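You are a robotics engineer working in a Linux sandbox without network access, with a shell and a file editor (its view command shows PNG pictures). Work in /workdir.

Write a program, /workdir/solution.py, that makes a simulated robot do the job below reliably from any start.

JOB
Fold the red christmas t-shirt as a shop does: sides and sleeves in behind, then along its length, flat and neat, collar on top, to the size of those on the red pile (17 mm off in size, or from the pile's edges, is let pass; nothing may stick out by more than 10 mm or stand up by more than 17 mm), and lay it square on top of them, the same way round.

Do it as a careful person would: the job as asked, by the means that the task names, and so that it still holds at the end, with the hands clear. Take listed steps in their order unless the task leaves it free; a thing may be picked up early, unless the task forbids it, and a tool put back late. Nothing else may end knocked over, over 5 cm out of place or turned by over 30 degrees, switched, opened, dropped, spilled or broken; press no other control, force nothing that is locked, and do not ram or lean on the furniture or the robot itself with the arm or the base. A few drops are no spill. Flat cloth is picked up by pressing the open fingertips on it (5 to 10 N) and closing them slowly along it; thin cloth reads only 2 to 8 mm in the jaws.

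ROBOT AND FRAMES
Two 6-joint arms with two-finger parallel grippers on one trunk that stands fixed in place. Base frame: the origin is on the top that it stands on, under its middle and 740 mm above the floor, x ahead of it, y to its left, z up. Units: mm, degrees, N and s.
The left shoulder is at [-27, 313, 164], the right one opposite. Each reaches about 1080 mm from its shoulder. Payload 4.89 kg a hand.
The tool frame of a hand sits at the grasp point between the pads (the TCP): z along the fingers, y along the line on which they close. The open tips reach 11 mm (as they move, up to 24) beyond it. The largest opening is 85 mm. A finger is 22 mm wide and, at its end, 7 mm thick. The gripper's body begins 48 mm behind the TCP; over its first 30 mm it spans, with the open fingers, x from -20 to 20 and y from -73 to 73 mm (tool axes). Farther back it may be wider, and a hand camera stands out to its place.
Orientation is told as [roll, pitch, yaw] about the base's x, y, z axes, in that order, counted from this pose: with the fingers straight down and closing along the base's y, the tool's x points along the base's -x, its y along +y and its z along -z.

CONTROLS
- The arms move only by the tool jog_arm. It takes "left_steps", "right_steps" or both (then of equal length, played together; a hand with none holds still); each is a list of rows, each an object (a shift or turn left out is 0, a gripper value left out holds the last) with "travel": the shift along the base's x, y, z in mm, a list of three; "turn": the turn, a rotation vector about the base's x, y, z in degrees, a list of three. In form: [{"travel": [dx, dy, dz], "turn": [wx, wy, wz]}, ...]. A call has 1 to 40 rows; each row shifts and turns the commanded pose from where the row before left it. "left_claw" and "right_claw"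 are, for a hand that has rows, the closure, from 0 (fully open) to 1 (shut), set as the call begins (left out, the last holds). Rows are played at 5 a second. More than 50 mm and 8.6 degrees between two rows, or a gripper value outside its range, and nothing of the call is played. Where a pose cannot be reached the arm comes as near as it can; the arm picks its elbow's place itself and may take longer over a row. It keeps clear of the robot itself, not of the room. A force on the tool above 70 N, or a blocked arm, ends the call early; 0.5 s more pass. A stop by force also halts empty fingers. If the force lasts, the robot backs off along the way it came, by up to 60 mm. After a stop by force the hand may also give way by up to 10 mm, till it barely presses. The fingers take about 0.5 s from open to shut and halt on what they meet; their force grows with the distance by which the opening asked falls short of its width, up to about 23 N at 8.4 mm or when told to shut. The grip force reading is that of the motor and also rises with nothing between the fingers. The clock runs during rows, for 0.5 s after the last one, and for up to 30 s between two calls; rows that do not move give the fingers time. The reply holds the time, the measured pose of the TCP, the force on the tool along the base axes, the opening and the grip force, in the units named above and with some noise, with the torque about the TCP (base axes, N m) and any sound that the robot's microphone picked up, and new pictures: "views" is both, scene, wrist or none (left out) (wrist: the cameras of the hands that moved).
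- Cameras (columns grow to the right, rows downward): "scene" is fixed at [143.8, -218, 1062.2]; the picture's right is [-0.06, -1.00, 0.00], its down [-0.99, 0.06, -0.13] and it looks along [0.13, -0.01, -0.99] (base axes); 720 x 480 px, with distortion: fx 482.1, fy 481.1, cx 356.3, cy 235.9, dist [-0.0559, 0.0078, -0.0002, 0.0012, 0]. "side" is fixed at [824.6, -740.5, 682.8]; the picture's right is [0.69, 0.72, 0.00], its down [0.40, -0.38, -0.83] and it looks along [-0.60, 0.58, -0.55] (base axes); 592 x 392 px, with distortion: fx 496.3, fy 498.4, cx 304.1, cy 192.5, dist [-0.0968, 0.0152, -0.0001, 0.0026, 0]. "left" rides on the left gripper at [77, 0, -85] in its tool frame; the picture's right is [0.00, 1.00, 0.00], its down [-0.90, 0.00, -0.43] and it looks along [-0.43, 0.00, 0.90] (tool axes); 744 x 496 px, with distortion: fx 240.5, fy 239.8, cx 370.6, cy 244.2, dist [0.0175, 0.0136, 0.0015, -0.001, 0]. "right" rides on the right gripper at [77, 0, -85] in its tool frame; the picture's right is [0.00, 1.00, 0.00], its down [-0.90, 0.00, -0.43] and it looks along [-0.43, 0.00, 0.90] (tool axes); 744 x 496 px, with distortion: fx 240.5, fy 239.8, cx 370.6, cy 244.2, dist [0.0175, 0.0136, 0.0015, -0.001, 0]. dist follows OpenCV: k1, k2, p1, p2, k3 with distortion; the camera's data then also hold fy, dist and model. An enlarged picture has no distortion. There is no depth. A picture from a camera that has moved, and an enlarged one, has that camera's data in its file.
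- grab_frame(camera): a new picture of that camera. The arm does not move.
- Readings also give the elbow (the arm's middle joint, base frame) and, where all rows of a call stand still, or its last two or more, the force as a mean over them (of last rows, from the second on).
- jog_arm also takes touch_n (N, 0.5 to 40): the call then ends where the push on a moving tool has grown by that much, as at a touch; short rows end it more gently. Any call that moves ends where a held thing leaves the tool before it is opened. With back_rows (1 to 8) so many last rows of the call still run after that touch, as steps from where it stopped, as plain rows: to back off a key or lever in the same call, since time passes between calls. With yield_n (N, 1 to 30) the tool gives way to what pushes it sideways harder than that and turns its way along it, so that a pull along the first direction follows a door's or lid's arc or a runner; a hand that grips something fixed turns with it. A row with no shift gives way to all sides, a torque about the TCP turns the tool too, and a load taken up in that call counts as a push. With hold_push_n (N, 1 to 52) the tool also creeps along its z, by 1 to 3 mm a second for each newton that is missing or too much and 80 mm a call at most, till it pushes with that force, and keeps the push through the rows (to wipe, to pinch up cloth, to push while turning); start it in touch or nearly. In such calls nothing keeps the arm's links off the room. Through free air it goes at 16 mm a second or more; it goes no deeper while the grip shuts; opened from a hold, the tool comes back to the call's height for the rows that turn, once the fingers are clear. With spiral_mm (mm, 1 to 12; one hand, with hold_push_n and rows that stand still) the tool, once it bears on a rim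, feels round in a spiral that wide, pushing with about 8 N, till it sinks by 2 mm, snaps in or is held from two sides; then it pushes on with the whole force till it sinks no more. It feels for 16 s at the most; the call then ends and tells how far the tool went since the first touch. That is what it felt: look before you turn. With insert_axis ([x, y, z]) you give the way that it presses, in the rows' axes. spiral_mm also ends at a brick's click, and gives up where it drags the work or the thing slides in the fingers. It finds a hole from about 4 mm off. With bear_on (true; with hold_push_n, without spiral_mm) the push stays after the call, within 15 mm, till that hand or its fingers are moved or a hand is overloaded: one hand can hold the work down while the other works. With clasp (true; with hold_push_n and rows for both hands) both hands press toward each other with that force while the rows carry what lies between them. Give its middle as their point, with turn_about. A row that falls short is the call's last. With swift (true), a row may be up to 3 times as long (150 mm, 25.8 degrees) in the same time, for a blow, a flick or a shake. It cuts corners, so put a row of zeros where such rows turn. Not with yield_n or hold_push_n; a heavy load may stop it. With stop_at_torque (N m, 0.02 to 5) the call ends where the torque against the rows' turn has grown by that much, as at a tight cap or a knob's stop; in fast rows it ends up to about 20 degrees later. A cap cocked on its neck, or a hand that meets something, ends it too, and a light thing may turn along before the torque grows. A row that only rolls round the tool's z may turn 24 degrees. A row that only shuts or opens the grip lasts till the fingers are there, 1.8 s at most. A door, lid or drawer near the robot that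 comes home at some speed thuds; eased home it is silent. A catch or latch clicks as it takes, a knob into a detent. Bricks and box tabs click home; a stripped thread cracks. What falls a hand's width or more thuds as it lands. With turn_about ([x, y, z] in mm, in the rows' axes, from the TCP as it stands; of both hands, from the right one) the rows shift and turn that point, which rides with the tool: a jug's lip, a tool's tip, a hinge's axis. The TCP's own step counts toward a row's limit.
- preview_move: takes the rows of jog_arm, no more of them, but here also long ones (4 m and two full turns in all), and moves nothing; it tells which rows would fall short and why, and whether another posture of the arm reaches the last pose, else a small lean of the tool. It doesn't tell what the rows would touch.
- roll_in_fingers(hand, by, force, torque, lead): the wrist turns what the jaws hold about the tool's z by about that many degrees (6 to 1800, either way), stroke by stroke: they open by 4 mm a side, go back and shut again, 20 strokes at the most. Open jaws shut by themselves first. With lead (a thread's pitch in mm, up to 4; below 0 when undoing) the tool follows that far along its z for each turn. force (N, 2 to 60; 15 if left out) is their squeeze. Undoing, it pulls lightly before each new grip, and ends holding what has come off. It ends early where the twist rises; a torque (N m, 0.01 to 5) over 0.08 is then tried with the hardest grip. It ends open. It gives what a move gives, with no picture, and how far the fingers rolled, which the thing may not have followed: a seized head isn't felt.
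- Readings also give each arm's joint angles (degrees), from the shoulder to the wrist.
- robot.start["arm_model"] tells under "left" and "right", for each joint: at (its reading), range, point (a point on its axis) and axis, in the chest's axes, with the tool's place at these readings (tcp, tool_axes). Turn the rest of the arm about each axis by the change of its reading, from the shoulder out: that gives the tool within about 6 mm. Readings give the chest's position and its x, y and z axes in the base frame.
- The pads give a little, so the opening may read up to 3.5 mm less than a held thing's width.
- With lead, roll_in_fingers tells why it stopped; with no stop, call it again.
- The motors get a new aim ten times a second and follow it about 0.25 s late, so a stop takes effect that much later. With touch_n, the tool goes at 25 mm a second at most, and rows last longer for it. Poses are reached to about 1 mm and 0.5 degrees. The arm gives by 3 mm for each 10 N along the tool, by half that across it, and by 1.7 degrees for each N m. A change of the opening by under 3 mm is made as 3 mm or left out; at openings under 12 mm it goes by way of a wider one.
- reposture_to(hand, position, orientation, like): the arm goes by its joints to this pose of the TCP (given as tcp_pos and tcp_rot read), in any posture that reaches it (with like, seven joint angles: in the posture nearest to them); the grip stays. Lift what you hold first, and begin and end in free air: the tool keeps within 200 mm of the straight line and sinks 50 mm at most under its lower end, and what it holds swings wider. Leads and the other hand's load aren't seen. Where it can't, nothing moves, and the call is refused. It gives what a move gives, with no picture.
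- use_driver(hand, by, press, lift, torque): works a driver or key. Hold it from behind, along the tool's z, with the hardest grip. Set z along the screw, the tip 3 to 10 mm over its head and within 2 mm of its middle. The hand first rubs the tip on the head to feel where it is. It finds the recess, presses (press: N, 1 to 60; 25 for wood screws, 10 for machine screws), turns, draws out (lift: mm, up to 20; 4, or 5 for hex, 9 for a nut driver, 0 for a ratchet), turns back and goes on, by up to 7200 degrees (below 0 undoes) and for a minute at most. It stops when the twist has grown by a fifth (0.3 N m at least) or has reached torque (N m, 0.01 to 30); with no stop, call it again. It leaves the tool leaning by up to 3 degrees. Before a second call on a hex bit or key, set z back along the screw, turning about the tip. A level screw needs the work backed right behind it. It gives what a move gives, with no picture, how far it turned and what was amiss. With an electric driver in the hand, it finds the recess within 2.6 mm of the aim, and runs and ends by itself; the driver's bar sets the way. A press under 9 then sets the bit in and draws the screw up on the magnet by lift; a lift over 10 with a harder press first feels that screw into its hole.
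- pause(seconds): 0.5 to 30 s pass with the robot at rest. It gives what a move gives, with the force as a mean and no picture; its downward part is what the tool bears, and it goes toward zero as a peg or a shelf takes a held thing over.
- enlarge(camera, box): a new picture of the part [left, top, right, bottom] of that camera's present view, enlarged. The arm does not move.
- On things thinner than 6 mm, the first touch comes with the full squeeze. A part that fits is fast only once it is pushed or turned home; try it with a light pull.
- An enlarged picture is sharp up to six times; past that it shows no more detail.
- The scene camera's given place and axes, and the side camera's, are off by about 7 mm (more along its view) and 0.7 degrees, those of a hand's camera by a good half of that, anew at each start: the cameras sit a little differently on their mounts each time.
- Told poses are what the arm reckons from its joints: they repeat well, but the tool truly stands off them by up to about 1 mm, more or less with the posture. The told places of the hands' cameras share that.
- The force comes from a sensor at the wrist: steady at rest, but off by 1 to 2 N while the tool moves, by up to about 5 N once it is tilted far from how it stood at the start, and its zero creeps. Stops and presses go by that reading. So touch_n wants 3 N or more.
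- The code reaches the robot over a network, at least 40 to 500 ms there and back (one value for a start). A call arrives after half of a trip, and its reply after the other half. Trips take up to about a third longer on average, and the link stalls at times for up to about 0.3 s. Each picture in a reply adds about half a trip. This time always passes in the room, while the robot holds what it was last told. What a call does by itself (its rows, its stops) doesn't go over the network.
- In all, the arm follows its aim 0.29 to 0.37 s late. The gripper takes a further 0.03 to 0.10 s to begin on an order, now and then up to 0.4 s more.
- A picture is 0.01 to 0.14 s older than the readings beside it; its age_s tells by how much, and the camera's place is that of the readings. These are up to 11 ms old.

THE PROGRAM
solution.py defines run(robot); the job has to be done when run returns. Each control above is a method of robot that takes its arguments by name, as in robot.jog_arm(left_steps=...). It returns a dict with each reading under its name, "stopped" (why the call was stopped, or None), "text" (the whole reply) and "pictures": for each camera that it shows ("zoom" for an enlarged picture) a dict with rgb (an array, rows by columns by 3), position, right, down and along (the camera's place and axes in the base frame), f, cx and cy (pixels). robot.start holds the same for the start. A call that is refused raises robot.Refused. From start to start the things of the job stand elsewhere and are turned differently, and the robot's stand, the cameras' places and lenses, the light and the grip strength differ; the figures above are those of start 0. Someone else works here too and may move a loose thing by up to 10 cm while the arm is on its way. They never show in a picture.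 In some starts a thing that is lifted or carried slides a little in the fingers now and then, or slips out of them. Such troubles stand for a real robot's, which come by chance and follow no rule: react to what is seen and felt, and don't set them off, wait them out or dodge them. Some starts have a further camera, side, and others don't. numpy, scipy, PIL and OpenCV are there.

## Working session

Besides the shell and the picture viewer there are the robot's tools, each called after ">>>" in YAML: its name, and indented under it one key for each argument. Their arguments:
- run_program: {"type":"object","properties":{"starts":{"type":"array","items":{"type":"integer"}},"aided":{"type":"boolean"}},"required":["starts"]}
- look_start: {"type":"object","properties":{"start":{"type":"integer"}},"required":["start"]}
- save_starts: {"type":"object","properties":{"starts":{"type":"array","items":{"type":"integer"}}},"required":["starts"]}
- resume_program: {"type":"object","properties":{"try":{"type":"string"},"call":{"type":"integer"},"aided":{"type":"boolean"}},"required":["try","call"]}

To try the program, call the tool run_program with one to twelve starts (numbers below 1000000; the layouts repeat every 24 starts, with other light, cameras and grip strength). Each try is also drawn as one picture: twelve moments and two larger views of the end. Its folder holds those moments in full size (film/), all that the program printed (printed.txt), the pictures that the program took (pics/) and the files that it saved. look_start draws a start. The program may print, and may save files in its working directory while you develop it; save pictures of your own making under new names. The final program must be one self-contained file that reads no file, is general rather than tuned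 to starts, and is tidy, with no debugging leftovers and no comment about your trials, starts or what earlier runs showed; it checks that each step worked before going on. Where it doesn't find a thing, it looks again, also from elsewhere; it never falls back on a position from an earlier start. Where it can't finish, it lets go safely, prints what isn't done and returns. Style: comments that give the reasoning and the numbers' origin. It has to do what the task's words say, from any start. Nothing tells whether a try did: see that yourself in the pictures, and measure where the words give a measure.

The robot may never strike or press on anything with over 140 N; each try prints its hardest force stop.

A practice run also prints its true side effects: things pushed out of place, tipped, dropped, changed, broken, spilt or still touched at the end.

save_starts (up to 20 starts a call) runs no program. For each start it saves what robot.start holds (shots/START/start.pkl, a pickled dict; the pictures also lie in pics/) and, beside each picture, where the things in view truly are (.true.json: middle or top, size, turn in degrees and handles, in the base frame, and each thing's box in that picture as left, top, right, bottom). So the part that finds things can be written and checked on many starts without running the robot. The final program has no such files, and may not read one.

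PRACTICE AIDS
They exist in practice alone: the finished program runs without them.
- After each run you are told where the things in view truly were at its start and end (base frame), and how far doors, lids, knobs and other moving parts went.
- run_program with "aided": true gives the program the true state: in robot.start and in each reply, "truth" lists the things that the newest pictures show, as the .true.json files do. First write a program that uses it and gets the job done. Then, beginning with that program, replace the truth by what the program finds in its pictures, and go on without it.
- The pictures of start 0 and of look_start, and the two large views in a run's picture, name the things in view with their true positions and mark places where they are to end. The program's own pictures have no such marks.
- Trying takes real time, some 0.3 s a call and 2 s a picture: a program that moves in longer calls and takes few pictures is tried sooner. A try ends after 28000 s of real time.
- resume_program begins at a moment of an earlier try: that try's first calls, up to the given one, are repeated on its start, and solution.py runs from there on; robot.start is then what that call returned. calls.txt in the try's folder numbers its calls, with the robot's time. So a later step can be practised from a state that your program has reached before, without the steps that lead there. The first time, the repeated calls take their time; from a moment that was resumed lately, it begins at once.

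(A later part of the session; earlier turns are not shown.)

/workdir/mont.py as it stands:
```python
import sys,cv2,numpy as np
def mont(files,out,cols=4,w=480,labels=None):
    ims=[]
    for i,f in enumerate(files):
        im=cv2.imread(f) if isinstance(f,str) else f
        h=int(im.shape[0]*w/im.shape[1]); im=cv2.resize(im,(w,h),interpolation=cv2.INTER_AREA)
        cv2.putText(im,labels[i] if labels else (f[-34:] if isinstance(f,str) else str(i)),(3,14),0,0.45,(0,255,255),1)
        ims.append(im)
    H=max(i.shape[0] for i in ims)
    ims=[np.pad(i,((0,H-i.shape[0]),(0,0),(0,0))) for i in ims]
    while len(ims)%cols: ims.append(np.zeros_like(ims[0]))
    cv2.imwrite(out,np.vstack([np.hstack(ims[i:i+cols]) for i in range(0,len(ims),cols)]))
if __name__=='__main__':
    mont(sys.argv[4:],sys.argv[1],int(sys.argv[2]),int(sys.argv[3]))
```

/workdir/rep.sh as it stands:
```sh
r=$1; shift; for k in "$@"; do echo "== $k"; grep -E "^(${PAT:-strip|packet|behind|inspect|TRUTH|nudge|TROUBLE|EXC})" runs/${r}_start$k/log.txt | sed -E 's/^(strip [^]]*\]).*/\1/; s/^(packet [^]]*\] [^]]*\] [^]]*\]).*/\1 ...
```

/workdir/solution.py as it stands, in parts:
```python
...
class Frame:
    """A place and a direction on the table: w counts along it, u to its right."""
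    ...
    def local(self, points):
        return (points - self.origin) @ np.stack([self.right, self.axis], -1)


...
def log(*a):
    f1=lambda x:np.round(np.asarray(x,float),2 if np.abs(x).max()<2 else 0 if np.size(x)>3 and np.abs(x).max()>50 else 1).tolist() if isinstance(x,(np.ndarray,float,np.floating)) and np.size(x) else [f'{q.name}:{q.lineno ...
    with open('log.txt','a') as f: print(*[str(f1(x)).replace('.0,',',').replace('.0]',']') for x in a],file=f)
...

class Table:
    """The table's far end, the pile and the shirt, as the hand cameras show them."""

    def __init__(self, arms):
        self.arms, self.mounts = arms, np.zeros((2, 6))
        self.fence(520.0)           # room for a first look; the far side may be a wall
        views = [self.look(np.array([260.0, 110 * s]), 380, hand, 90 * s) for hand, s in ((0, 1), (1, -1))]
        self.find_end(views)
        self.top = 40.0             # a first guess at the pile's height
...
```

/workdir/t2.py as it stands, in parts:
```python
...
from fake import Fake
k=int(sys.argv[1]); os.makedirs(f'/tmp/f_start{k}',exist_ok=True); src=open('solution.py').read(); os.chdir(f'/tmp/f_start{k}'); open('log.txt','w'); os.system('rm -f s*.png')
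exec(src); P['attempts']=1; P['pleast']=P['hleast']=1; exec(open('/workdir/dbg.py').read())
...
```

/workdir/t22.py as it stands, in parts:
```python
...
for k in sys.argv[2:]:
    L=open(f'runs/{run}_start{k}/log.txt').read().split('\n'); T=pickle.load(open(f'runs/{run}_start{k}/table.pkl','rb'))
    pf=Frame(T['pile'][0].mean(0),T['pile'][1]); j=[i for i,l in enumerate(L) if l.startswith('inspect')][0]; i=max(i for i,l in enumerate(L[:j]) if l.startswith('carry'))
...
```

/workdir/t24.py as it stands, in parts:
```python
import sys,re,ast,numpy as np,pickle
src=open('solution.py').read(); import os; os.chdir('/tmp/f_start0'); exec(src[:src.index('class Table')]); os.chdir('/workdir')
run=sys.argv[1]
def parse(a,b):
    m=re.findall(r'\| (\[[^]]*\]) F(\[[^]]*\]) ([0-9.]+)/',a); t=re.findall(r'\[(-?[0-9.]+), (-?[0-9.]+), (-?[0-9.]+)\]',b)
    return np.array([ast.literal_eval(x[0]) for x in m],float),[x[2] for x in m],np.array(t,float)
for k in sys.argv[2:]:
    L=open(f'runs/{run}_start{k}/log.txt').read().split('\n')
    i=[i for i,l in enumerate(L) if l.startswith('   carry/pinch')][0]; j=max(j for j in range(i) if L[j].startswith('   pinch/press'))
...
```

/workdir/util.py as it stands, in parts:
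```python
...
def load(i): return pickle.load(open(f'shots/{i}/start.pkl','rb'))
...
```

```bash
cd /workdir && PAT="packet|   holds|behind|inspect|TRUTH|smooth" sh rep.sh 028 48 49 50 51 53 57 58 62 68 | cut -c1-140
```

```text
== 48
packet [193.5, 225.3] [-92.8, 84.9] 0.88 [-95.4, 88]
packet [191.5, 225.7] [-91.6, 88.4] 1.0 [-93, 90.4]
   holds [0.6, 4] [210.8, 214] [191.7, 212.7] 48.1
behind [6.8, 6.8] [6.5, 3.2] 48
packet [194, 214.9] [-86, 93.8] 0.86 [-87.2, 96.2]
   holds [4.9, 2.9] [210.8, 207.5] [203.1, 212.8] 46.0
behind [6.8, 6] [6.5, 5.3] 46
inspect [-0.7, -1.3, 18.7, 30] [[3.2, -8.6]] [199.5, 244.3] [9.4, 15.1] 0.75
TRUTH corners [[-83, -79], [101, -90], [58, 126], [-73, 122]] thick 49.0 neck [-8.2, 56.3]
smooth 0 85 4 [[[27, -20, -10], [27, 15, 6]], [[27, -16, -7], [27, 15, 7]]]
inspect [17.4, -4, -0, 46.9] [[-61, 49], [-3, -7]] [192.7, 247.5] [-1, 26.7] -8.1
TRUTH corners [[-109, -60], [16, -30], [80, 121], [-75, 129]] thick 92.0 neck [-0.6, 110.5]
smooth -58 0 1 [[[-153, 12, 2], [26, 1, -6]], [[-153, 11, 1], [25, 5, -3]]]
smooth 58 0 5 [[[27, -21, -15], [26, 17, 1]], [[27, -17, -11], [27, 17, 1]]]
inspect [11, -3, -5, 51] [[-30, 60], [-3, -10]] [183.7, 267] [-6.8, 27.4] 2.1
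TRUTH corners [[-64, -65], [41, 1], [61, 160], [-102, 119]] thick 77.0 neck [-23.2, 128.1]
== 49
packet [188.7, 226.8] [-93, 91.9] 0.98 [-91.9, 88.7]
   holds [0, 0.6] [214, 213.5] [191.8, 203.1] 51.2
behind [8.4, 8] [7.2, 6.4] 51
inspect [13.3, -1.9, 6.2, 25] [[-6.1, 16.1]] [193, 242.8] [-3.6, 14.7] -2.3
TRUTH corners [[-102, -67], [79, -74], [84, 130], [-86, 132]] thick 37.0 neck [7, 114]
smooth -52 40 1 [[[-156, 8, 4], [24, -5, -3]], [[-156, 8, 4], [22, -2, -1]]]
smooth 52 40 4 [[[-156, -26, -13], [204, 6, 2]], [[-156, -21, -9], [204, 6, 2]]]
inspect [54, -4, 1, 36] [[-36.4, 23.1]] [231.2, 251] [-14.9, 12.9] 8.2
TRUTH corners [[-108, -63], [60, -50], [83, 134], [-146, 101]] thick 46.0 neck [-57.2, 113.4]
smooth 0 85 2 [[[24, -15, -7], [204, 4, 2]], [[24, -12, -5], [204, 4, 2]]]
inspect [41.3, -3.4, 1.1, 42.3] [[-41, 84], [-3, -5]] [221.8, 253.6] [-20.8, 23.5] -0.93
TRUTH corners [[-113, -51], [59, -37], [85, 133], [-138, 108]] thick 40.0 neck [-54.8, 139.5]
== 50
== 51
packet [192.7, 230.6] [-94.1, 94.8] 0.67 [-89.9, 73.4]
   holds [3, 2.7] [215.1, 225.2] [199.8, 194.4] 59.8
behind [7.6, 6.5] [7.2, 6] 59
inspect [29.8, -2.1, 11.1, 24.4] [[-14.2, 7.4]] [205.5, 236.4] [-8.3, 6.6] -8.5
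TRUTH corners [[-120, -57], [73, -92], [92, 115], [-63, 136]] thick 39.0 neck [-1.4, 105.1]
smooth -52 40 2 [[[-153, 7, 4], [25, -4, -3]], [[-153, 7, 4], [21, -1, 1]]]
smooth 52 40 5 [[[-153, -24, -12], [207, 13, 6]], [[-153, -20, -10], [207, 13, 6]]]
inspect [56, -2, 12, 62] [[-64, 123], [-2, -1]] [242.2, 273.1] [-26.8, 28.2] -6.6
TRUTH corners [[-147, 18], [55, -21], [101, 101], [-102, 177]] thick 64.0 neck [-24.3, 150.5]
smooth 0 85 3 [[[27, -18, -9], [27, 13, 7]], [[27, -14, -7], [27, 13, 6]]]
inspect [57, -2, 11, 94] [[-63, 187], [-2, 0]] [244.9, 312.5] [-27, 48.1] -5.9
TRUTH corners [[-139, 42], [74, 28], [101, 107], [-113, 177]] thick 48.0 neck [-28.7, 168.4]
== 53
packet [182.6, 222.8] [-91.3, 90.6] 0.82 [-82.2, 82.9]
   holds [3.4, 1.5] [219.1, 211.1] [185.8, 183.9] 62.3
behind [8.1, 9.9] [7.5, 8.4] 62
inspect [3.5, 1.7, 6.8, -1.8] [[7.5, -8.6]] [188.9, 220.6] [0.9, -0.44] 1.58
TRUTH corners [[-87, -103], [94, -95], [82, 108], [-94, 97]] thick 42.0 neck [9.9, 86.4]
smooth -52 40 5 [[[-154, 23, 11], [26, 13, 8]], [[-154, 18, 9], [26, 13, 8]]]
smooth 52 40 6 [[[-154, 29, 14], [26, 18, 9]], [[-154, 23, 11], [26, 18, 9]]]
inspect [0, -6, 11, 61] [[1, 6], [-19, 122]] [194.1, 276.1] [5.3, 33.8] -0.25
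TRUTH corners [[-82, -12], [81, -13], [95, 115], [-83, 141]] thick 57.0 neck [-9.3, 124.7]
smooth 0 85 6 [[[-154, 28, 14], [26, 17, 9]], [[-154, 22, 11], [26, 17, 9]]]
inspect [8, -6, 13, 109] [[2, 6], [-10, 194]] [199.6, 327.4] [-1.3, 56.3] -5.2
TRUTH corners [[-89, 49], [81, 35], [43, 202], [-53, 198]] thick 54.0 neck [-12.3, 161.8]
== 57
packet [186.9, 227.7] [-90.7, 93.5] 1.0 [-89.6, 92.8]
   holds [1.4, 5.9] [227.7, 207.9] [180.6, 198] 64.0
behind [8.5, 8.1] [7.8, 7] 64
inspect [5.7, -6.8, 14.2, 19.7] [[22.5, 18.3]] [191.7, 234] [4.9, 10.5] 3.9
TRUTH corners [[-70, -90], [99, -53], [79, 130], [-93, 106]] thick 42.0 neck [6, 109]
smooth -52 40 3 [[[-179, 0, 0], [1, -18, 2]], [[-179, 0, 0], [1, -18, 2]]]
smooth 52 40 55 [[[-14, 77, 3], [-151, 36, 10]], [[-3, 49, 2], [-152, 37, 9]]]
inspect [5.8, -7.5, 8.1, 34.4] [[6, 64.5]] [194.9, 248.8] [1.3, 21] 0.1
TRUTH corners [[72, -58], [88, 140], [-71, 142], [-88, -47]] thick 40.0 neck [27, 133]
smooth 0 85 24 [[[-179, 56, 2], [-15, 33, 4]], [[-179, 43, 0], [-15, 33, 4]]]
inspect [5.8, -7.5, 3.9, 35.4] [[6.1, 80.3]] [190.8, 249.7] [-0.8, 21.5] 0.11
TRUTH corners [[-88, -45], [78, -46], [84, 141], [-77, 137]] thick 39.0 neck [24, 129]
== 58
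packet [183.2, 224.9] [-91.1, 89.8] 1.0 [-90.1, 83.7]
packet [181, 226.3] [-90.4, 89.6] 1.0 [-88.9, 84.8]
   holds [1.5, 5] [226.3, 209.2] [179.5, 200.6] 64.0
behind [8.5, 8.5] [8.1, 7.5] 64
inspect [29.2, -8, -2.2, 15.4] [[-15, 24.1]] [206.9, 230.1] [-15.5, 11.4] -0.87
TRUTH corners [[-121, -53], [37, -81], [83, 109], [-82, 129]] thick 42.0 neck [21.4, 114.8]
smooth 0 85 14 [[[-153, 38, 19], [27, 24, 16]], [[-153, 30, 15], [27, 25, 16]]]
inspect [29.4, -8, -2.6, 27.1] [[-14.6, 27.2]] [207.7, 241.6] [-15.8, 17.4] -0.44
TRUTH corners [[-121, -50], [38, -82], [84, 109], [-74, 131]] thick 34.0 neck [24.1, 115.6]
smooth -58 0 1 [[[-153, 3, 2], [27, -9, 5]], [[-153, 2, 1], [27, -9, 5]]]
smooth 58 0 10 [[[-153, 21, 9], [27, -1, 32]], [[-153, 16, 8], [27, 0, 32]]]
inspect [26, -7, -2, 65] [[2, 8], [-16, 121]] [205.7, 279.7] [-14, 36] -0.36
TRUTH corners [[-117, 9], [48, -20], [62, 176], [-73, 166]] thick 35.0 neck [18.1, 143.4]
== 62
packet [191.6, 217.4] [-94.4, 94] 0.81 [-94.1, 82.2]
   holds [3.1, 3.4] [216.3, 205.7] [190.9, 208.4] 54.3
behind [8.1, 5.9] [7.1, 4.7] 54
packet [195.5, 210] [-97.4, 92.1] 0.79 [-98, 78.7]
   holds [0.3, 4.8] [209.6, 202.1] [192.8, 216.5] 49.7
behind [7.8, 5.9] [7.1, 4.7] 49
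packet [197.5, 209.3] [-98.8, 90.7] 0.71 [-92.1, 84.8]
   holds [0.4, 5] [209.3, 198.5] [193.8, 216.2] 52.5
behind [7.1, 6.5] [6.8, 5.9] 52
inspect [5.9, -0.6, 11.4, 0.2] [[-0.6, -25.1]] [197.5, 219.9] [2.9, 0.2] 0.17
TRUTH corners [[-86, -88], [91, -100], [84, 111], [-92, 96]] thick 45.0 neck [3, 79.3]
smooth 0 85 5 [[[-163, 25, 8], [17, 15, 5]], [[-163, 20, 6], [17, 15, 5]]]
== 68
packet [192.5, 247.9] [-95, 87.6] 1.0 [-95.2, 71]
   holds [0, 13.6] [230.9, 231] [164.6, 185.6] 64.0
behind [5.5, 6.9] [4.4, 6] 64
packet [192.4, 236.8] [-91.4, 91.7] 1.0 [-92.2, 74.1]
   holds [0.6, 12] [218.6, 223.9] [181.2, 187.4] 68.0
behind [6.4, 8.5] [6, 7.6] 68
inspect [22.9, 12.8, 3, -1.8] [[6.8, -9]] [198.2, 228.3] [-8, -4.2] -5.2
TRUTH corners [[-116, -85], [78, -109], [91, 77], [-88, 78]] thick 53.0 neck [29.2, 86.2]
smooth 0 85 3 [[[-160, 18, 7], [20, 8, 4]], [[-160, 14, 5], [20, 9, 4]]]
inspect [18.9, -6.6, 2.8, 35.5] [[17.7, 20.1]] [196.1, 255.2] [-7.1, 20.9] -3.9
TRUTH corners [[-103, -58], [74, -89], [58, 144], [-91, 85]] thick 52.0 neck [26.6, 152.1]
smooth -58 0 0 [[[-160, 9, 3], [20, -2, 4]], [[-160, 7, 2], [20, -1, 4]]]
smooth 58 0 2 [[[-160, 19, 8], [20, 9, 4]], [[-160, 15, 6], [20, 9, 4]]]
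inspect [18.9, -6.6, 3, 32.3] [[11.7, 30.6]] [196.4, 252.9] [-7.1, 19.7] -3.9
TRUTH corners [[-95, -72], [75, -88], [63, 146], [-92, 86]] thick 43.0 neck [22.4, 149.3]
```

```bash
cd /workdir; ls runs | sed 's/_start.*//' | uniq -c | tr '\n' ' '
```

```text
      1 003       2 004       3 005       1 006       2 007       4 008       7 009      12 010       6 011      12 012      12 013      12 014       1 015       1 016       1 017       1 018      12 019      12 020      12 021      12 022      12 023      12 024       1 025       1 026      12 027      12 028 
```

```bash
cd /workdir && cat sheet.py | head -30; python3 sheet.py 028 v/m.png 1600 6 _final 49 51 53 57 58 62 68
```

```text
"""python3 sheet.py run out width cols start[:a-b]... -> one row of snaps per start"""
import sys,glob,cv2,numpy as np
from mont import mont
run,out,w,cols=sys.argv[1],sys.argv[2],int(sys.argv[3]),int(sys.argv[4]); pat=sys.argv[5].split(','); ims=[];L=[]
for k in sys.argv[6:]:
    fs=[f for f in sorted(glob.glob(f'runs/{run}_start{k}/s[0-9]*.png')) if any(p in f.split('/')[-1] for p in pat)]
    for f in fs:
        im=cv2.imread(f); h=max(im.shape[:2]); ims.append(np.pad(im,((0,h-im.shape[0]),(0,h-im.shape[1]),(0,0)))); L.append(f"{k} {f.split('/')[-1][1:-4]}")
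mont(ims,out,cols,w,L)
```

View /workdir/v/m.png

```text
read_image /workdir/v/m.png failed: ret.returncode=1, ret.stderr=b'convert: the picture is 9600x6400 pixels; each side may be at most 4096\n'
```

```bash
cd /workdir && python3 sheet.py 028 v/m.png 300 6 _final 49 51 53 57 58 62 68
```

```text
(no output)
```

View /workdir/v/m.png

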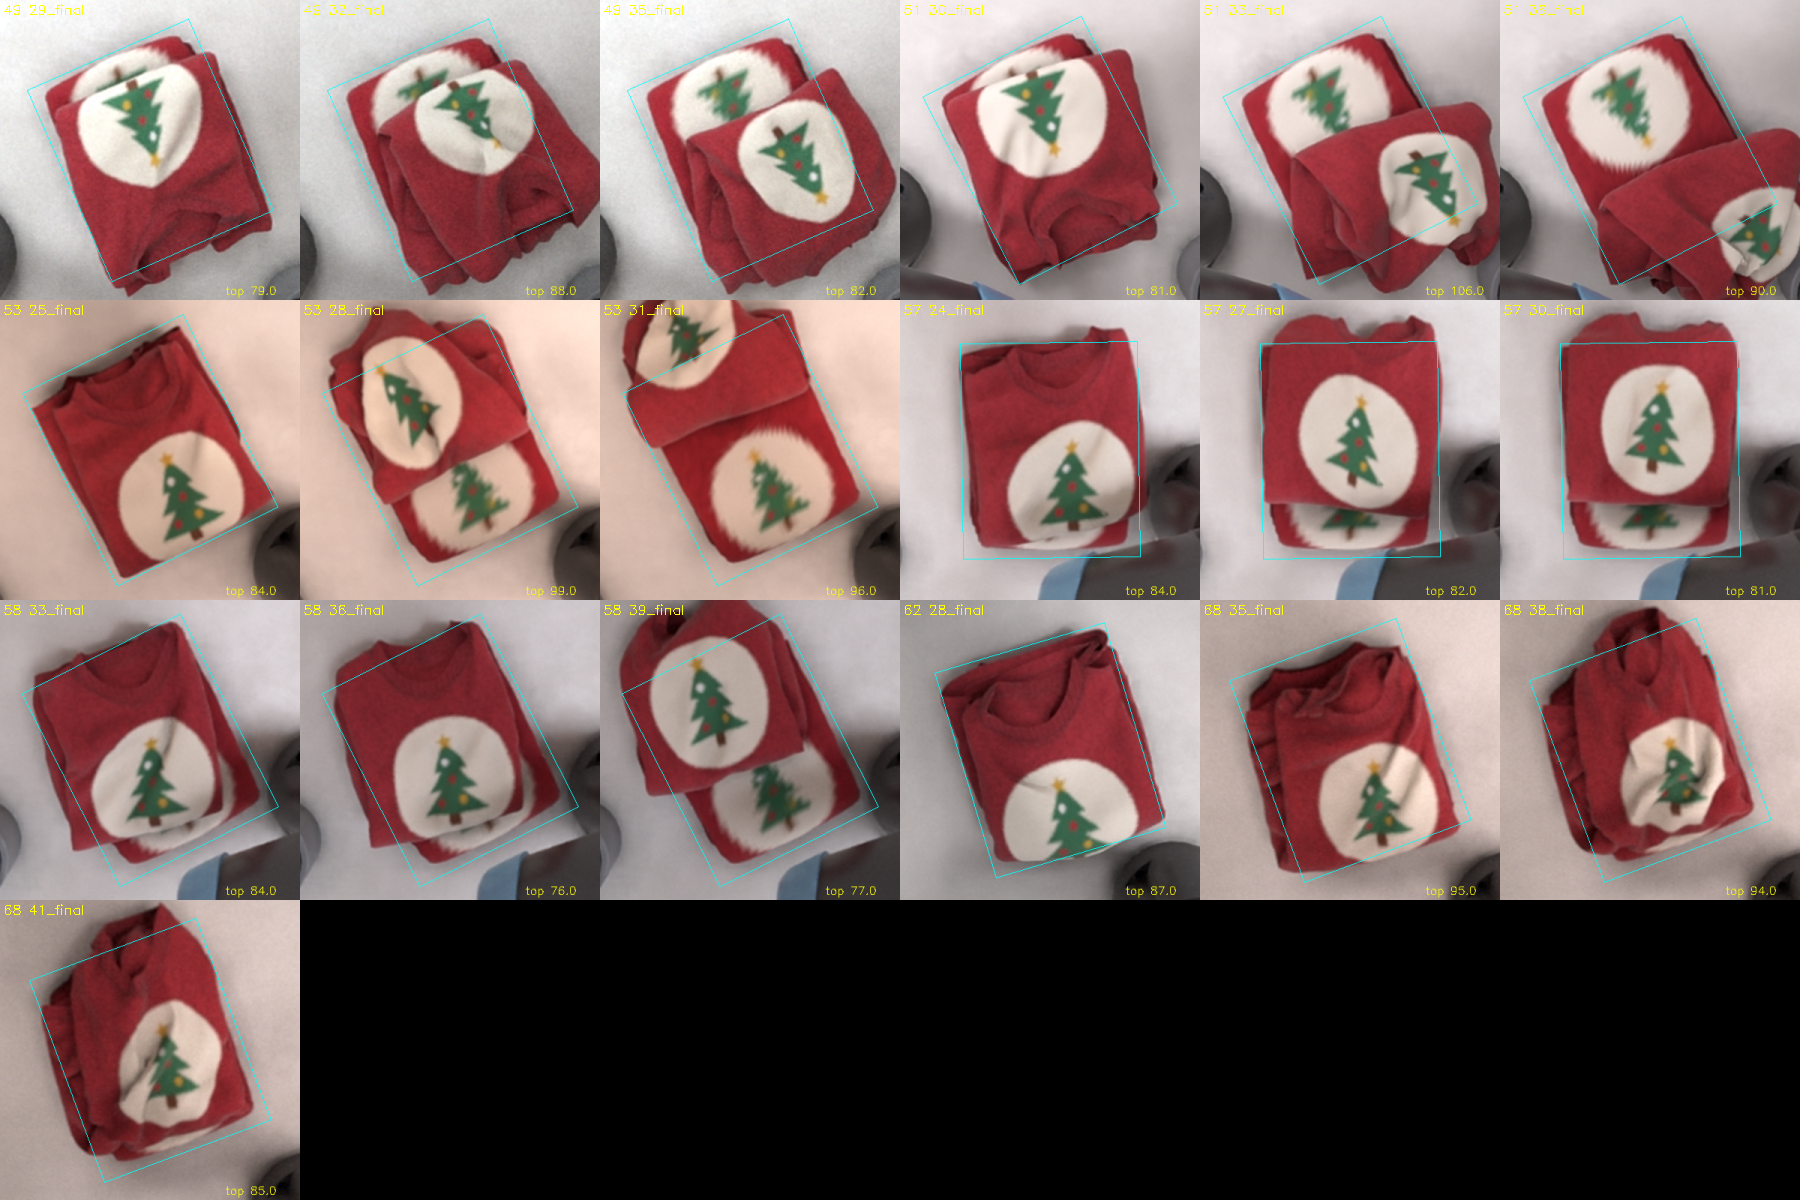

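```bash
cd /workdir && PAT="carry|swing|inspect" sh rep.sh 028 48 49 51 53 57 58 62 68 | sed 's/, /,/g' | awk '/^==/{n=0} /^inspect/{n++; if(n>1) next} {print}' | cut -c1-150; PAT="carry|inspect" sh rep.sh 027 $(ls runs | grep 027_ | sed 's/.*start//') | sed 's/, /,/g' | awk '/^==/{n=0} /^inspect/{n++; if(n>1) next} {print}' | cut -c1-150
```

```text
== 48
carry 19 14 146 [[6,-8],[-1,-8]] [[-30,-20],[-26,-22]] [[-50,28],[-24,-27]] [[-41,28],[-24,-22]] [[-31,12],[-25,-13]]
carry 19 14 136 [[8,-8],[1,-7]] [[-30,-21],[-25,-22]] [[-49,25],[-23,-28]] [[-40,24],[-23,-22]] [[-30,10],[-25,-13]]
inspect [-0.7,-1.3,18.7,30] [[3.2,-8.6]] [199.5,244.3] [9.4,15.1] 0.75
== 49
carry 19 14 13 [[5,-8],[-1,-8]] [[-4,-23],[-3,2]] [[-5,-26],[-3,2]] [[-16,-33],[-7,2]] [[-18,-32],[-9,2]]
swing [26.2,-11] 71.0 [[26,-67]]
swing [19.4,-9.4] 71.0 [[19,-66]]
swing [6.3,-0.7] 71.0 [[6,-57]]
inspect [13.3,-1.9,6.2,25] [[-6.1,16.1]] [193,242.8] [-3.6,14.7] -2.3
== 51
carry 19 14 49 [[1,-8],[0,-8]] [[-17,-27],[-16,-24]] [[-20,-29],[-17,-24]] [[-33,-25],[-33,-30]] [[-38,-6],[-36,-32]]
swing [48.2,-14.3] 73.6 [[49,-71]]
swing [-9.5,11.6] 73.6 [[-9,-45]]
swing [-5.3,2.2] 73.6 [[-4,-55]]
inspect [29.8,-2.1,11.1,24.4] [[-14.2,7.4]] [205.5,236.4] [-8.3,6.6] -8.5
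== 53
carry 19 14 72 [[-16,-9],[12,-7]] [[-18,39],[-24,49]] [[-12,33],[-10,42]] [[-12,23],[-4,30]] [[-10,17],[0,23]]
swing [8,0.2] 62.8 [[10,-61],[9,-50]]
swing [5.4,-5.1] 63.2 [[7,-61]]
inspect [3.5,1.7,6.8,-1.8] [[7.5,-8.6]] [188.9,220.6] [0.9,-0.44] 1.58
== 57
carry 19 14 35 [[-12,-10],[8,-5]] [[-3,13],[-9,-28]] [[-5,12],[-14,-31]] [[-11,12],[-37,-38]] [[-13,12],[-37,-37]]
inspect [5.7,-6.8,14.2,19.7] [[22.5,18.3]] [191.7,234] [4.9,10.5] 3.9
== 58
carry 19 14 83 [[-2,-7],[19,-5]] [[-5,20],[-23,-20]] [[-7,21],[-27,-21]] [[-14,26],[-39,-30]] [[-15,31],[-39,-27]]
swing [49.2,-8.6] 69.4 [[50,-69]]
swing [18.3,-2.7] 69.4 [[19,-63]]
swing [-0.6,11.5] 69.4 [[0,-49]]
inspect [29.2,-8,-2.2,15.4] [[-15,24.1]] [206.9,230.1] [-15.5,11.4] -0.87
== 62
carry 19 14 89 [[-12,-9],[8,-6]] [[-29,41],[-38,53]] [[-19,33],[-21,45]] [[-14,22],[-13,33]] [[-11,13],[-8,24]]
carry 19 14 86 [[-14,-10],[8,-6]] [[-28,39],[-38,53]] [[-17,31],[-20,46]] [[-14,21],[-13,34]] [[-11,14],[-8,23]]
carry 19 14 87 [[-17,-9],[13,-6]] [[-28,38],[-38,50]] [[-18,28],[-21,42]] [[-13,18],[-12,30]] [[-8,9],[-5,21]]
swing [0.1,-7.4] 75.9 [[3,-94],[-28,-95]]
inspect [5.9,-0.6,11.4,0.2] [[-0.6,-25.1]] [197.5,219.9] [2.9,0.2] 0.17
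== 68
carry 19 14 40 [[-18,-10],[11,-5]] [[-10,27],[-14,48]] [[-8,21],[-6,41]] [[-9,13],[-2,30]] [[-8,7],[1,21]]
carry 19 14 39 [[-15,-10],[7,-5]] [[-12,29],[-14,48]] [[-10,23],[-6,42]] [[-10,15],[-2,32]] [[-9,10],[0,23]]
swing [28.1,-4.2] 73.7 [[31,-70],[16,-84]]
swing [15.3,-5.9] 63.3 [[17,-64]]
swing [8.8,1.3] 69.8 [[11,-63],[-0,-68]]
inspect [22.9,12.8,3,-1.8] [[6.8,-9]] [198.2,228.3] [-8,-4.2] -5.2
== 24
carry 19 14 46.2 [[426,-208,0,-175,1,0],[285,-225,0,5,1,0]] [[200,336,200,-64,18,-45],[265,205,204,118,35,-37]] [[43,258,73,-
carry 19 14 45.3 [[426,-195,0,-174,1,0],[288,-220,0,6,-0,0]] [[197,331,183,-64,18,-42],[260,202,192,119,32,-40]] [[54,261,73,
inspect [-1.5,-1.6,25.8,26.2] [[18,3.1]] [209.6,233.6] [8.2,16.1] 5.6
== 25
carry 19 14 17.7 [[418,-219,0,-0,6,0],[283,-222,0,-0,-5,0]] [[269,293,192,113,21,-12],[325,166,195,113,9,-20]] [[107,222,59,1
inspect [-0.1,-1.3,18,6] [[18,-4.2]] [195.7,219.6] [9.6,2.5] 1.5
== 26
carry 19 14 3.6 [[432,-219,0,-175,1,0],[290,-231,0,5,0,0]] [[383,240,191,-94,7,-5],[374,93,191,86,0,-0]] [[210,251,66,-94,15
inspect [41,-1.5,8,9.9] [[-14.8,8.6]] [226.2,226] [-14.3,3.2] 3.5
== 28
== 29
carry 19 14 41.8 [[471,208,0,-177,10,-4],[341,234,0,-9,-10,1]] [[78,-212,197,-65,-1,21],[138,-335,204,116,24,51]] [[242,-133,5
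carry 19 14 46.8 [[472,204,0,-178,10,-4],[341,226,0,-10,-10,1]] [[79,-212,188,-66,6,28],[138,-335,187,115,26,52]] [[234,-137,5
inspect [-2.6,-1.2,24.1,-1.5] [[29.5,-19.1]] [193.7,216.2] [8.4,5.3] 6.1
== 31
carry 19 14 4.8 [[425,-234,0,-168,2,1],[312,-268,0,12,1,0]] [[349,157,199,-115,7,-5],[297,47,207,65,1,-0]] [[186,235,60,-115,
carry 19 14 3.3 [[424,-223,0,-167,2,0],[313,-262,0,13,1,0]] [[344,158,180,-115,6,-4],[293,49,193,65,0,-1]] [[197,228,60,-115,
inspect [-4.7,-1.4,0.5,9.1] [[-6.5,6.6]] [174,223.4] [2.6,4.1] 1.31
== 32
carry 19 14 25.2 [[446,214,0,-6,11,-1],[319,244,0,-6,-10,1]] [[40,-131,195,85,8,15],[27,-264,211,84,-22,26]] [[214,-147,69,84
inspect [3.1,-5.5,11.1,13.7] [[40.8,8.2]] [191.9,224.8] [6.7,8.5] 3.2
== 37
carry 19 14 32.7 [[430,246,0,-5,9,-1],[290,254,0,-5,-10,1]] [[46,-142,208,95,14,12],[92,-279,202,109,43,29]] [[223,-83,64,108
carry 19 14 32.6 [[430,240,0,-5,9,-0],[287,238,0,-5,-9,0]] [[46,-142,197,95,14,11],[93,-280,182,109,37,33]] [[214,-85,64,108,
inspect [2.8,-2.6,14.4,-1.1] [[11,1.1]] [186.8,213.3] [5.9,3.2] 3.6
== 38
carry 19 14 41.4 [[469,200,0,-10,10,-1],[328,229,0,-10,-9,1]] [[123,-233,196,99,18,32],[167,-374,199,112,33,47]] [[291,-181,69
inspect [3.4,0.6,10.5,-1.3] [[11.8,-11.3]] [187.1,219.6] [3.5,2.6] 3.2
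== 40
carry 19 14 70.4 [[459,207,0,-178,8,-4],[320,223,0,-9,-10,1]] [[165,-188,205,-104,29,24],[143,-330,198,61,-24,58]] [[350,-216,
carry 19 14 56.3 [[460,205,0,-10,9,-1],[319,212,0,-10,-9,1]] [[168,-188,192,80,31,14],[146,-330,174,60,-30,54]] [[341,-215,66,
inspect [0.8,-6.9,33.8,11.3] [[28.8,-1.1]] [208.7,211.7] [9.3,11.1] 8.2
== 43
carry 19 14 2.6 [[440,-213,0,6,4,0],[299,-225,0,6,-3,-0]] [[415,288,197,88,9,2],[410,142,195,88,-2,-2]] [[237,295,62,88,16,
inspect [36,-1.3,4.9,19.6] [[-21,22.2]] [221.7,235] [-15.4,10.5] 0.11
== 46
carry 19 14 25.4 [[450,207,0,-4,11,-0],[321,245,0,-4,-10,-0]] [[32,-126,181,76,12,13],[-2,-257,210,75,-16,25]] [[195,-168,62,
carry 19 14 26.0 [[449,205,0,-7,12,-0],[323,249,0,-7,-9,-1]] [[32,-130,172,76,11,13],[-2,-260,201,75,-16,24]] [[186,-169,62,7
inspect [14.2,1.6,11.7,11.1] [[40.4,17.2]] [202.9,239.8] [-2.2,5.4] -2.2
```

```bash
cd /workdir && cat > t25.py <<'E'
import sys,re,ast,numpy as np,pickle,os
src=open('solution.py').read(); os.chdir('/tmp/f_start0'); exec(src[:src.index('class Table')]); os.chdir('/workdir')
run=sys.argv[1]
for k in sys.argv[2:]:
    L=open(f'runs/{run}_start{k}/log.txt').read().split('\n'); T=pickle.load(open(f'runs/{run}_start{k}/table.pkl','rb'))
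    pf=Frame(T['pile'][0].mean(0),T['pile'][1]); print('==',k); last=''
    for l in L:
        if l.startswith('    T'): last=l
        if l.startswith('inspect'):
            t=re.findall(r'\[(-?[0-9.]+), (-?[0-9.]+), (-?[0-9.]+)\]',last)
            print(' '.join(str(np.r_[pf.local(np.array(q[:2],float)),float(q[2])].round().astype(int).tolist()) for q in t).replace(', ',','),'|',re.findall(r'\[\[.*\]\]',l)[:1],end=' ')
        if l.startswith('TRUTH'): print(re.findall(r'\[\[.*\]\]',l)[0].replace(', ',','))
E
python3 t25.py 028 49 51 53 57 58 68; grep -h "^pile" runs/028_start{49,53,57,58}/log.txt | tail -8
```

```text
== 49
[-23,126,55] [41,130,52] [72,51,52] [3,15,57] [7,115,53] | ['[[-6.1, 16.1]]'] [[-102,-67],[79,-74],[84,130],[-86,132]]
[-29,140,34] [44,139,38] [67,61,55] [-44,57,57] [-56,117,51] | ['[[-36.4, 23.1]]'] [[-108,-63],[60,-50],[83,134],[-146,101]]
[-27,138,24] [45,139,35] [64,72,55] [-43,70,59] [-53,143,25] | ['[[-41, 84], [-3, -5]]'] [[-113,-51],[59,-37],[85,133],[-138,108]]
== 51
[-2,121,53] [28,103,49] [78,34,51] [-48,15,68] [1,107,51] | ['[[-14.2, 7.4]]'] [[-120,-57],[73,-92],[92,115],[-63,136]]
[2,132,27] [39,115,48] [62,85,56] [-97,96,53] [-21,153,5] | ['[[-64, 123], [-2, -1]]'] [[-147,18],[55,-21],[101,101],[-102,177]]
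[-16,157,12] [42,126,38] [61,131,23] [-100,116,38] [-26,171,5] | ['[[-63, 187], [-2, 0]]'] [[-139,42],[74,28],[101,107],[-113,177]]
== 53
[-28,95,59] [37,99,61] [75,29,53] [-42,22,54] [13,86,47] | ['[[7.5, -8.6]]'] [[-87,-103],[94,-95],[82,108],[-94,97]]
[-28,137,16] [52,132,39] [82,76,55] [-47,75,59] [-6,124,17] | ['[[1, 6], [-19, 122]]'] [[-82,-12],[81,-13],[95,115],[-83,141]]
[-33,140,2] [57,147,5] [81,119,44] [-44,130,45] [-10,161,2] | ['[[2, 6], [-10, 194]]'] [[-89,49],[81,35],[43,202],[-53,198]]
== 57
[-37,98,51] [28,115,53] [-5,42,59] [-54,60,51] [6,106,49] | ['[[22.5, 18.3]]'] [[-70,-90],[99,-53],[79,130],[-93,106]]
[-34,106,50] [32,120,45] [-11,51,62] [-51,97,50] [27,130,30] | ['[[6, 64.5]]'] [[72,-58],[88,140],[-71,142],[-88,-47]]
[-34,104,50] [31,122,42] [-12,55,61] [-51,95,50] [24,126,12] | ['[[6.1, 80.3]]'] [[-88,-45],[78,-46],[84,141],[-77,137]]
== 58
[-25,121,55] [20,100,54] [-7,47,56] [-48,61,53] [22,112,54] | ['[[-15, 24.1]]'] [[-121,-53],[37,-81],[83,109],[-82,129]]
[-24,123,45] [21,101,54] [-8,47,58] [-49,64,52] [25,113,57] | ['[[-14.6, 27.2]]'] [[-121,-50],[38,-82],[84,109],[-74,131]]
[-25,145,5] [18,141,30] [-15,102,58] [-50,122,48] [19,141,2] | ['[[2, 8], [-16, 121]]'] [[-117,9],[48,-20],[62,176],[-73,166]]
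== 68
[-43,63,52] [37,60,45] [60,26,52] [-85,21,63] [33,85,70] | ['[[6.8, -9]]'] [[-116,-85],[78,-109],[91,77],[-88,78]]
[-45,70,49] [34,61,45] [61,62,53] [-83,28,63] [31,151,28] | ['[[17.7, 20.1]]'] [[-103,-58],[74,-89],[58,144],[-91,85]]
[-46,71,47] [33,60,45] [61,62,51] [-84,30,61] [27,148,19] | ['[[11.7, 30.6]]'] [[-95,-72],[75,-88],[63,146],[-92,86]]
pile [194.7, 184.4] -246.2 [179.6, 215.4] 39.0 [246.3, 207.1] [-0.1, -56.4]
pile [194.9, 184.4] -246.0 [179.9, 215.5] 39.0 [246.3, 206.9] [-0.3, -56.2]
pile [209.2, -219.6] -64.3 [183.3, 220.6] 31.2 [159.3, -245.5] [1.7, -56.2]
pile [209.4, -220.2] -64.0 [182.7, 220.9] 31.2 [159.5, -246] [1.3, -56.1]
pile [137.1, -227] -89.9 [181.4, 221.6] 33.4 [77.7, -228.6] [1.5, -59.4]
pile [137.8, -227.5] -89.3 [181, 221.8] 33.4 [77.4, -229.2] [0.9, -60.4]
pile [120.6, -202] -63.0 [181.1, 221.9] 37.4 [67.2, -230] [0.8, -60.3]
pile [120.5, -201.7] -63.1 [181.5, 222.2] 37.4 [67, -229.7] [0.8, -60.4]
```

```bash
cd /workdir && grep -h -B3 -A2 "left the\|leaves" runs/028_start62/log.txt | cut -c1-260 | tail -14; echo; grep -h "^    !" runs/02[78]_start*/log.txt | sed -E 's/[0-9.]+/N/g' | cut -c1-150 | sort | uniq -c | sort -rn | head -12; grep -B4 -A3 -h "70 N\|above" runs/028_start49/log.txt | cut -c1-200 | head -24
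```

```text
   smooth/drag 483.9 | [383,-232,93,-163,20,6] F[-21,-9,0] 84.0/0 | [211,-283,90,17,23,7] F[23,8,1] 86.8/3
    T [[322, -225, 51], [373, -307, 60], [280, -296, 46], [261, -225, 58]] [359, -233, 57] 0.26 120.0
   __init__/look 486.2 | [340,567,260,-100,0,0] F[0,-1,0] 85.6/0 | [369,-270,300,0,15,0] F[0,1,2] 85.2/0
    ! ['stopped in row 6 (right hand): the held thing left the tool; the commanded pose is now the measured one']
    T [[327, -207, 56], [374, -305, 59], [317, -256, 46], [272, -197, 60]] [302, -243, 121] 0.24 121.0
TROUBLE a move ended early: stopped in row 6 (right hand): the held thing left the tool; the commanded pose is now the measured one ['job:1906', '__init__:1856', 'look:971', 'play:372']
real 2581.0 40.7

      5     ! ['stopped in row N (right hand): the force on the tool passed its limit at N N (the readings are from after the stop); the commanded pose is now
      2     ! ['stopped in row N (right hand): the held thing left the tool; the commanded pose is now the measured one']
      2     ! ['stopped in row N (left hand): the held thing left the tool; the commanded pose is now the measured one']
      1     ! ['stopped in row N (left hand): the force on the tool passed its limit at N N (the readings are from after the stop); the commanded pose is now 
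      1     ! ["right hand out of reach, approached as far as the arm can: row N (row N: the arm would meet the robot's body; short by N mm and N degrees)"]
    T [[124, 10, 10], [430, 46, 13], [464, -266, -95], [188, -333, 17]] [334, -389, 2] 0.88 27.0
   drag/press 176.6 | [248,-34,0,-173,2,0] F[-2,0,4] 0.0/24 | [282,-307,-1,5,9,7] F[1,-1,3] 0.0/24
    T [[124, 10, 10], [431, 46, 13], [464, -266, -95], [188, -333, 17]] [334, -389, 2] 0.88 27.0
   drag/press 177.8 | [248,-34,0,-173,2,0] F[-1,0,2] 0.0/24 | [282,-307,-2,5,9,7] F[0,-1,2] 0.0/25
    ! ['stopped in row 1 (right hand): the force on the tool passed its limit at 70 N (the readings are from after the stop); the commanded pose is now the measured one']
    T [[124, 10, 10], [431, 46, 13], [464, -266, -95], [188, -333, 17]] [334, -389, 2] 0.88 27.0
   drag/press 178.8 | [247,-34,2,-173,2,0] F[-1,0,3] 0.0/25 | [284,-307,1,5,8,7] F[-13,4,55] 0.0/24
    T [[124, 10, 10], [431, 46, 13], [464, -266, -95], [189, -333, 17]] [334, -389, 2] 0.88 27.0
--
    T [[75, 114, 29], [48, 172, 32], [109, 227, 52], [149, 158, 59]] [69, 139, 33] 0.24 109.0
choice 5.0 [1, 0]
smooth 52 40 4 [[[-156, -26, -13], [204, 6, 2]], [[-156, -21, -9], [204, 6, 2]]]
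   drag/press 374.6 | [142,218,63,-156,-31,-16] F[-1,0,-1] 40.4/0 | [215,250,57,204,6,2] F[1,0,1] 40.8/0
    ! ['stopped in row 7 (right hand): the force on the tool passed its limit at 70 N (the readings are from after the stop); the commanded pose is now the measured one']
    T [[78, 101, 34], [50, 168, 38], [112, 221, 55], [160, 121, 57]] [110, 86, 51] 0.28 88.0
TROUBLE a move ended early: stopped in row 7 (right hand): the force on the tool passed its limit at 70 N (the readings are from after the stop); the commanded pose is now the measured one
   __init__/look 380.8 | [310,184,300,0,15,0] F[-1,0,-1] 85.2/0 | [340,-567,260,48,9,3] F[0,0,1] 40.4/0
    T [[78, 101, 34], [50, 168, 38], [112, 221, 55], [160, 121, 57]] [110, 86, 51] 0.28 88.0
inspect [54, -4, 1, 36] [[-36.4, 23.1]] [231.2, 251] [-14.9, 12.9] 8.2
```

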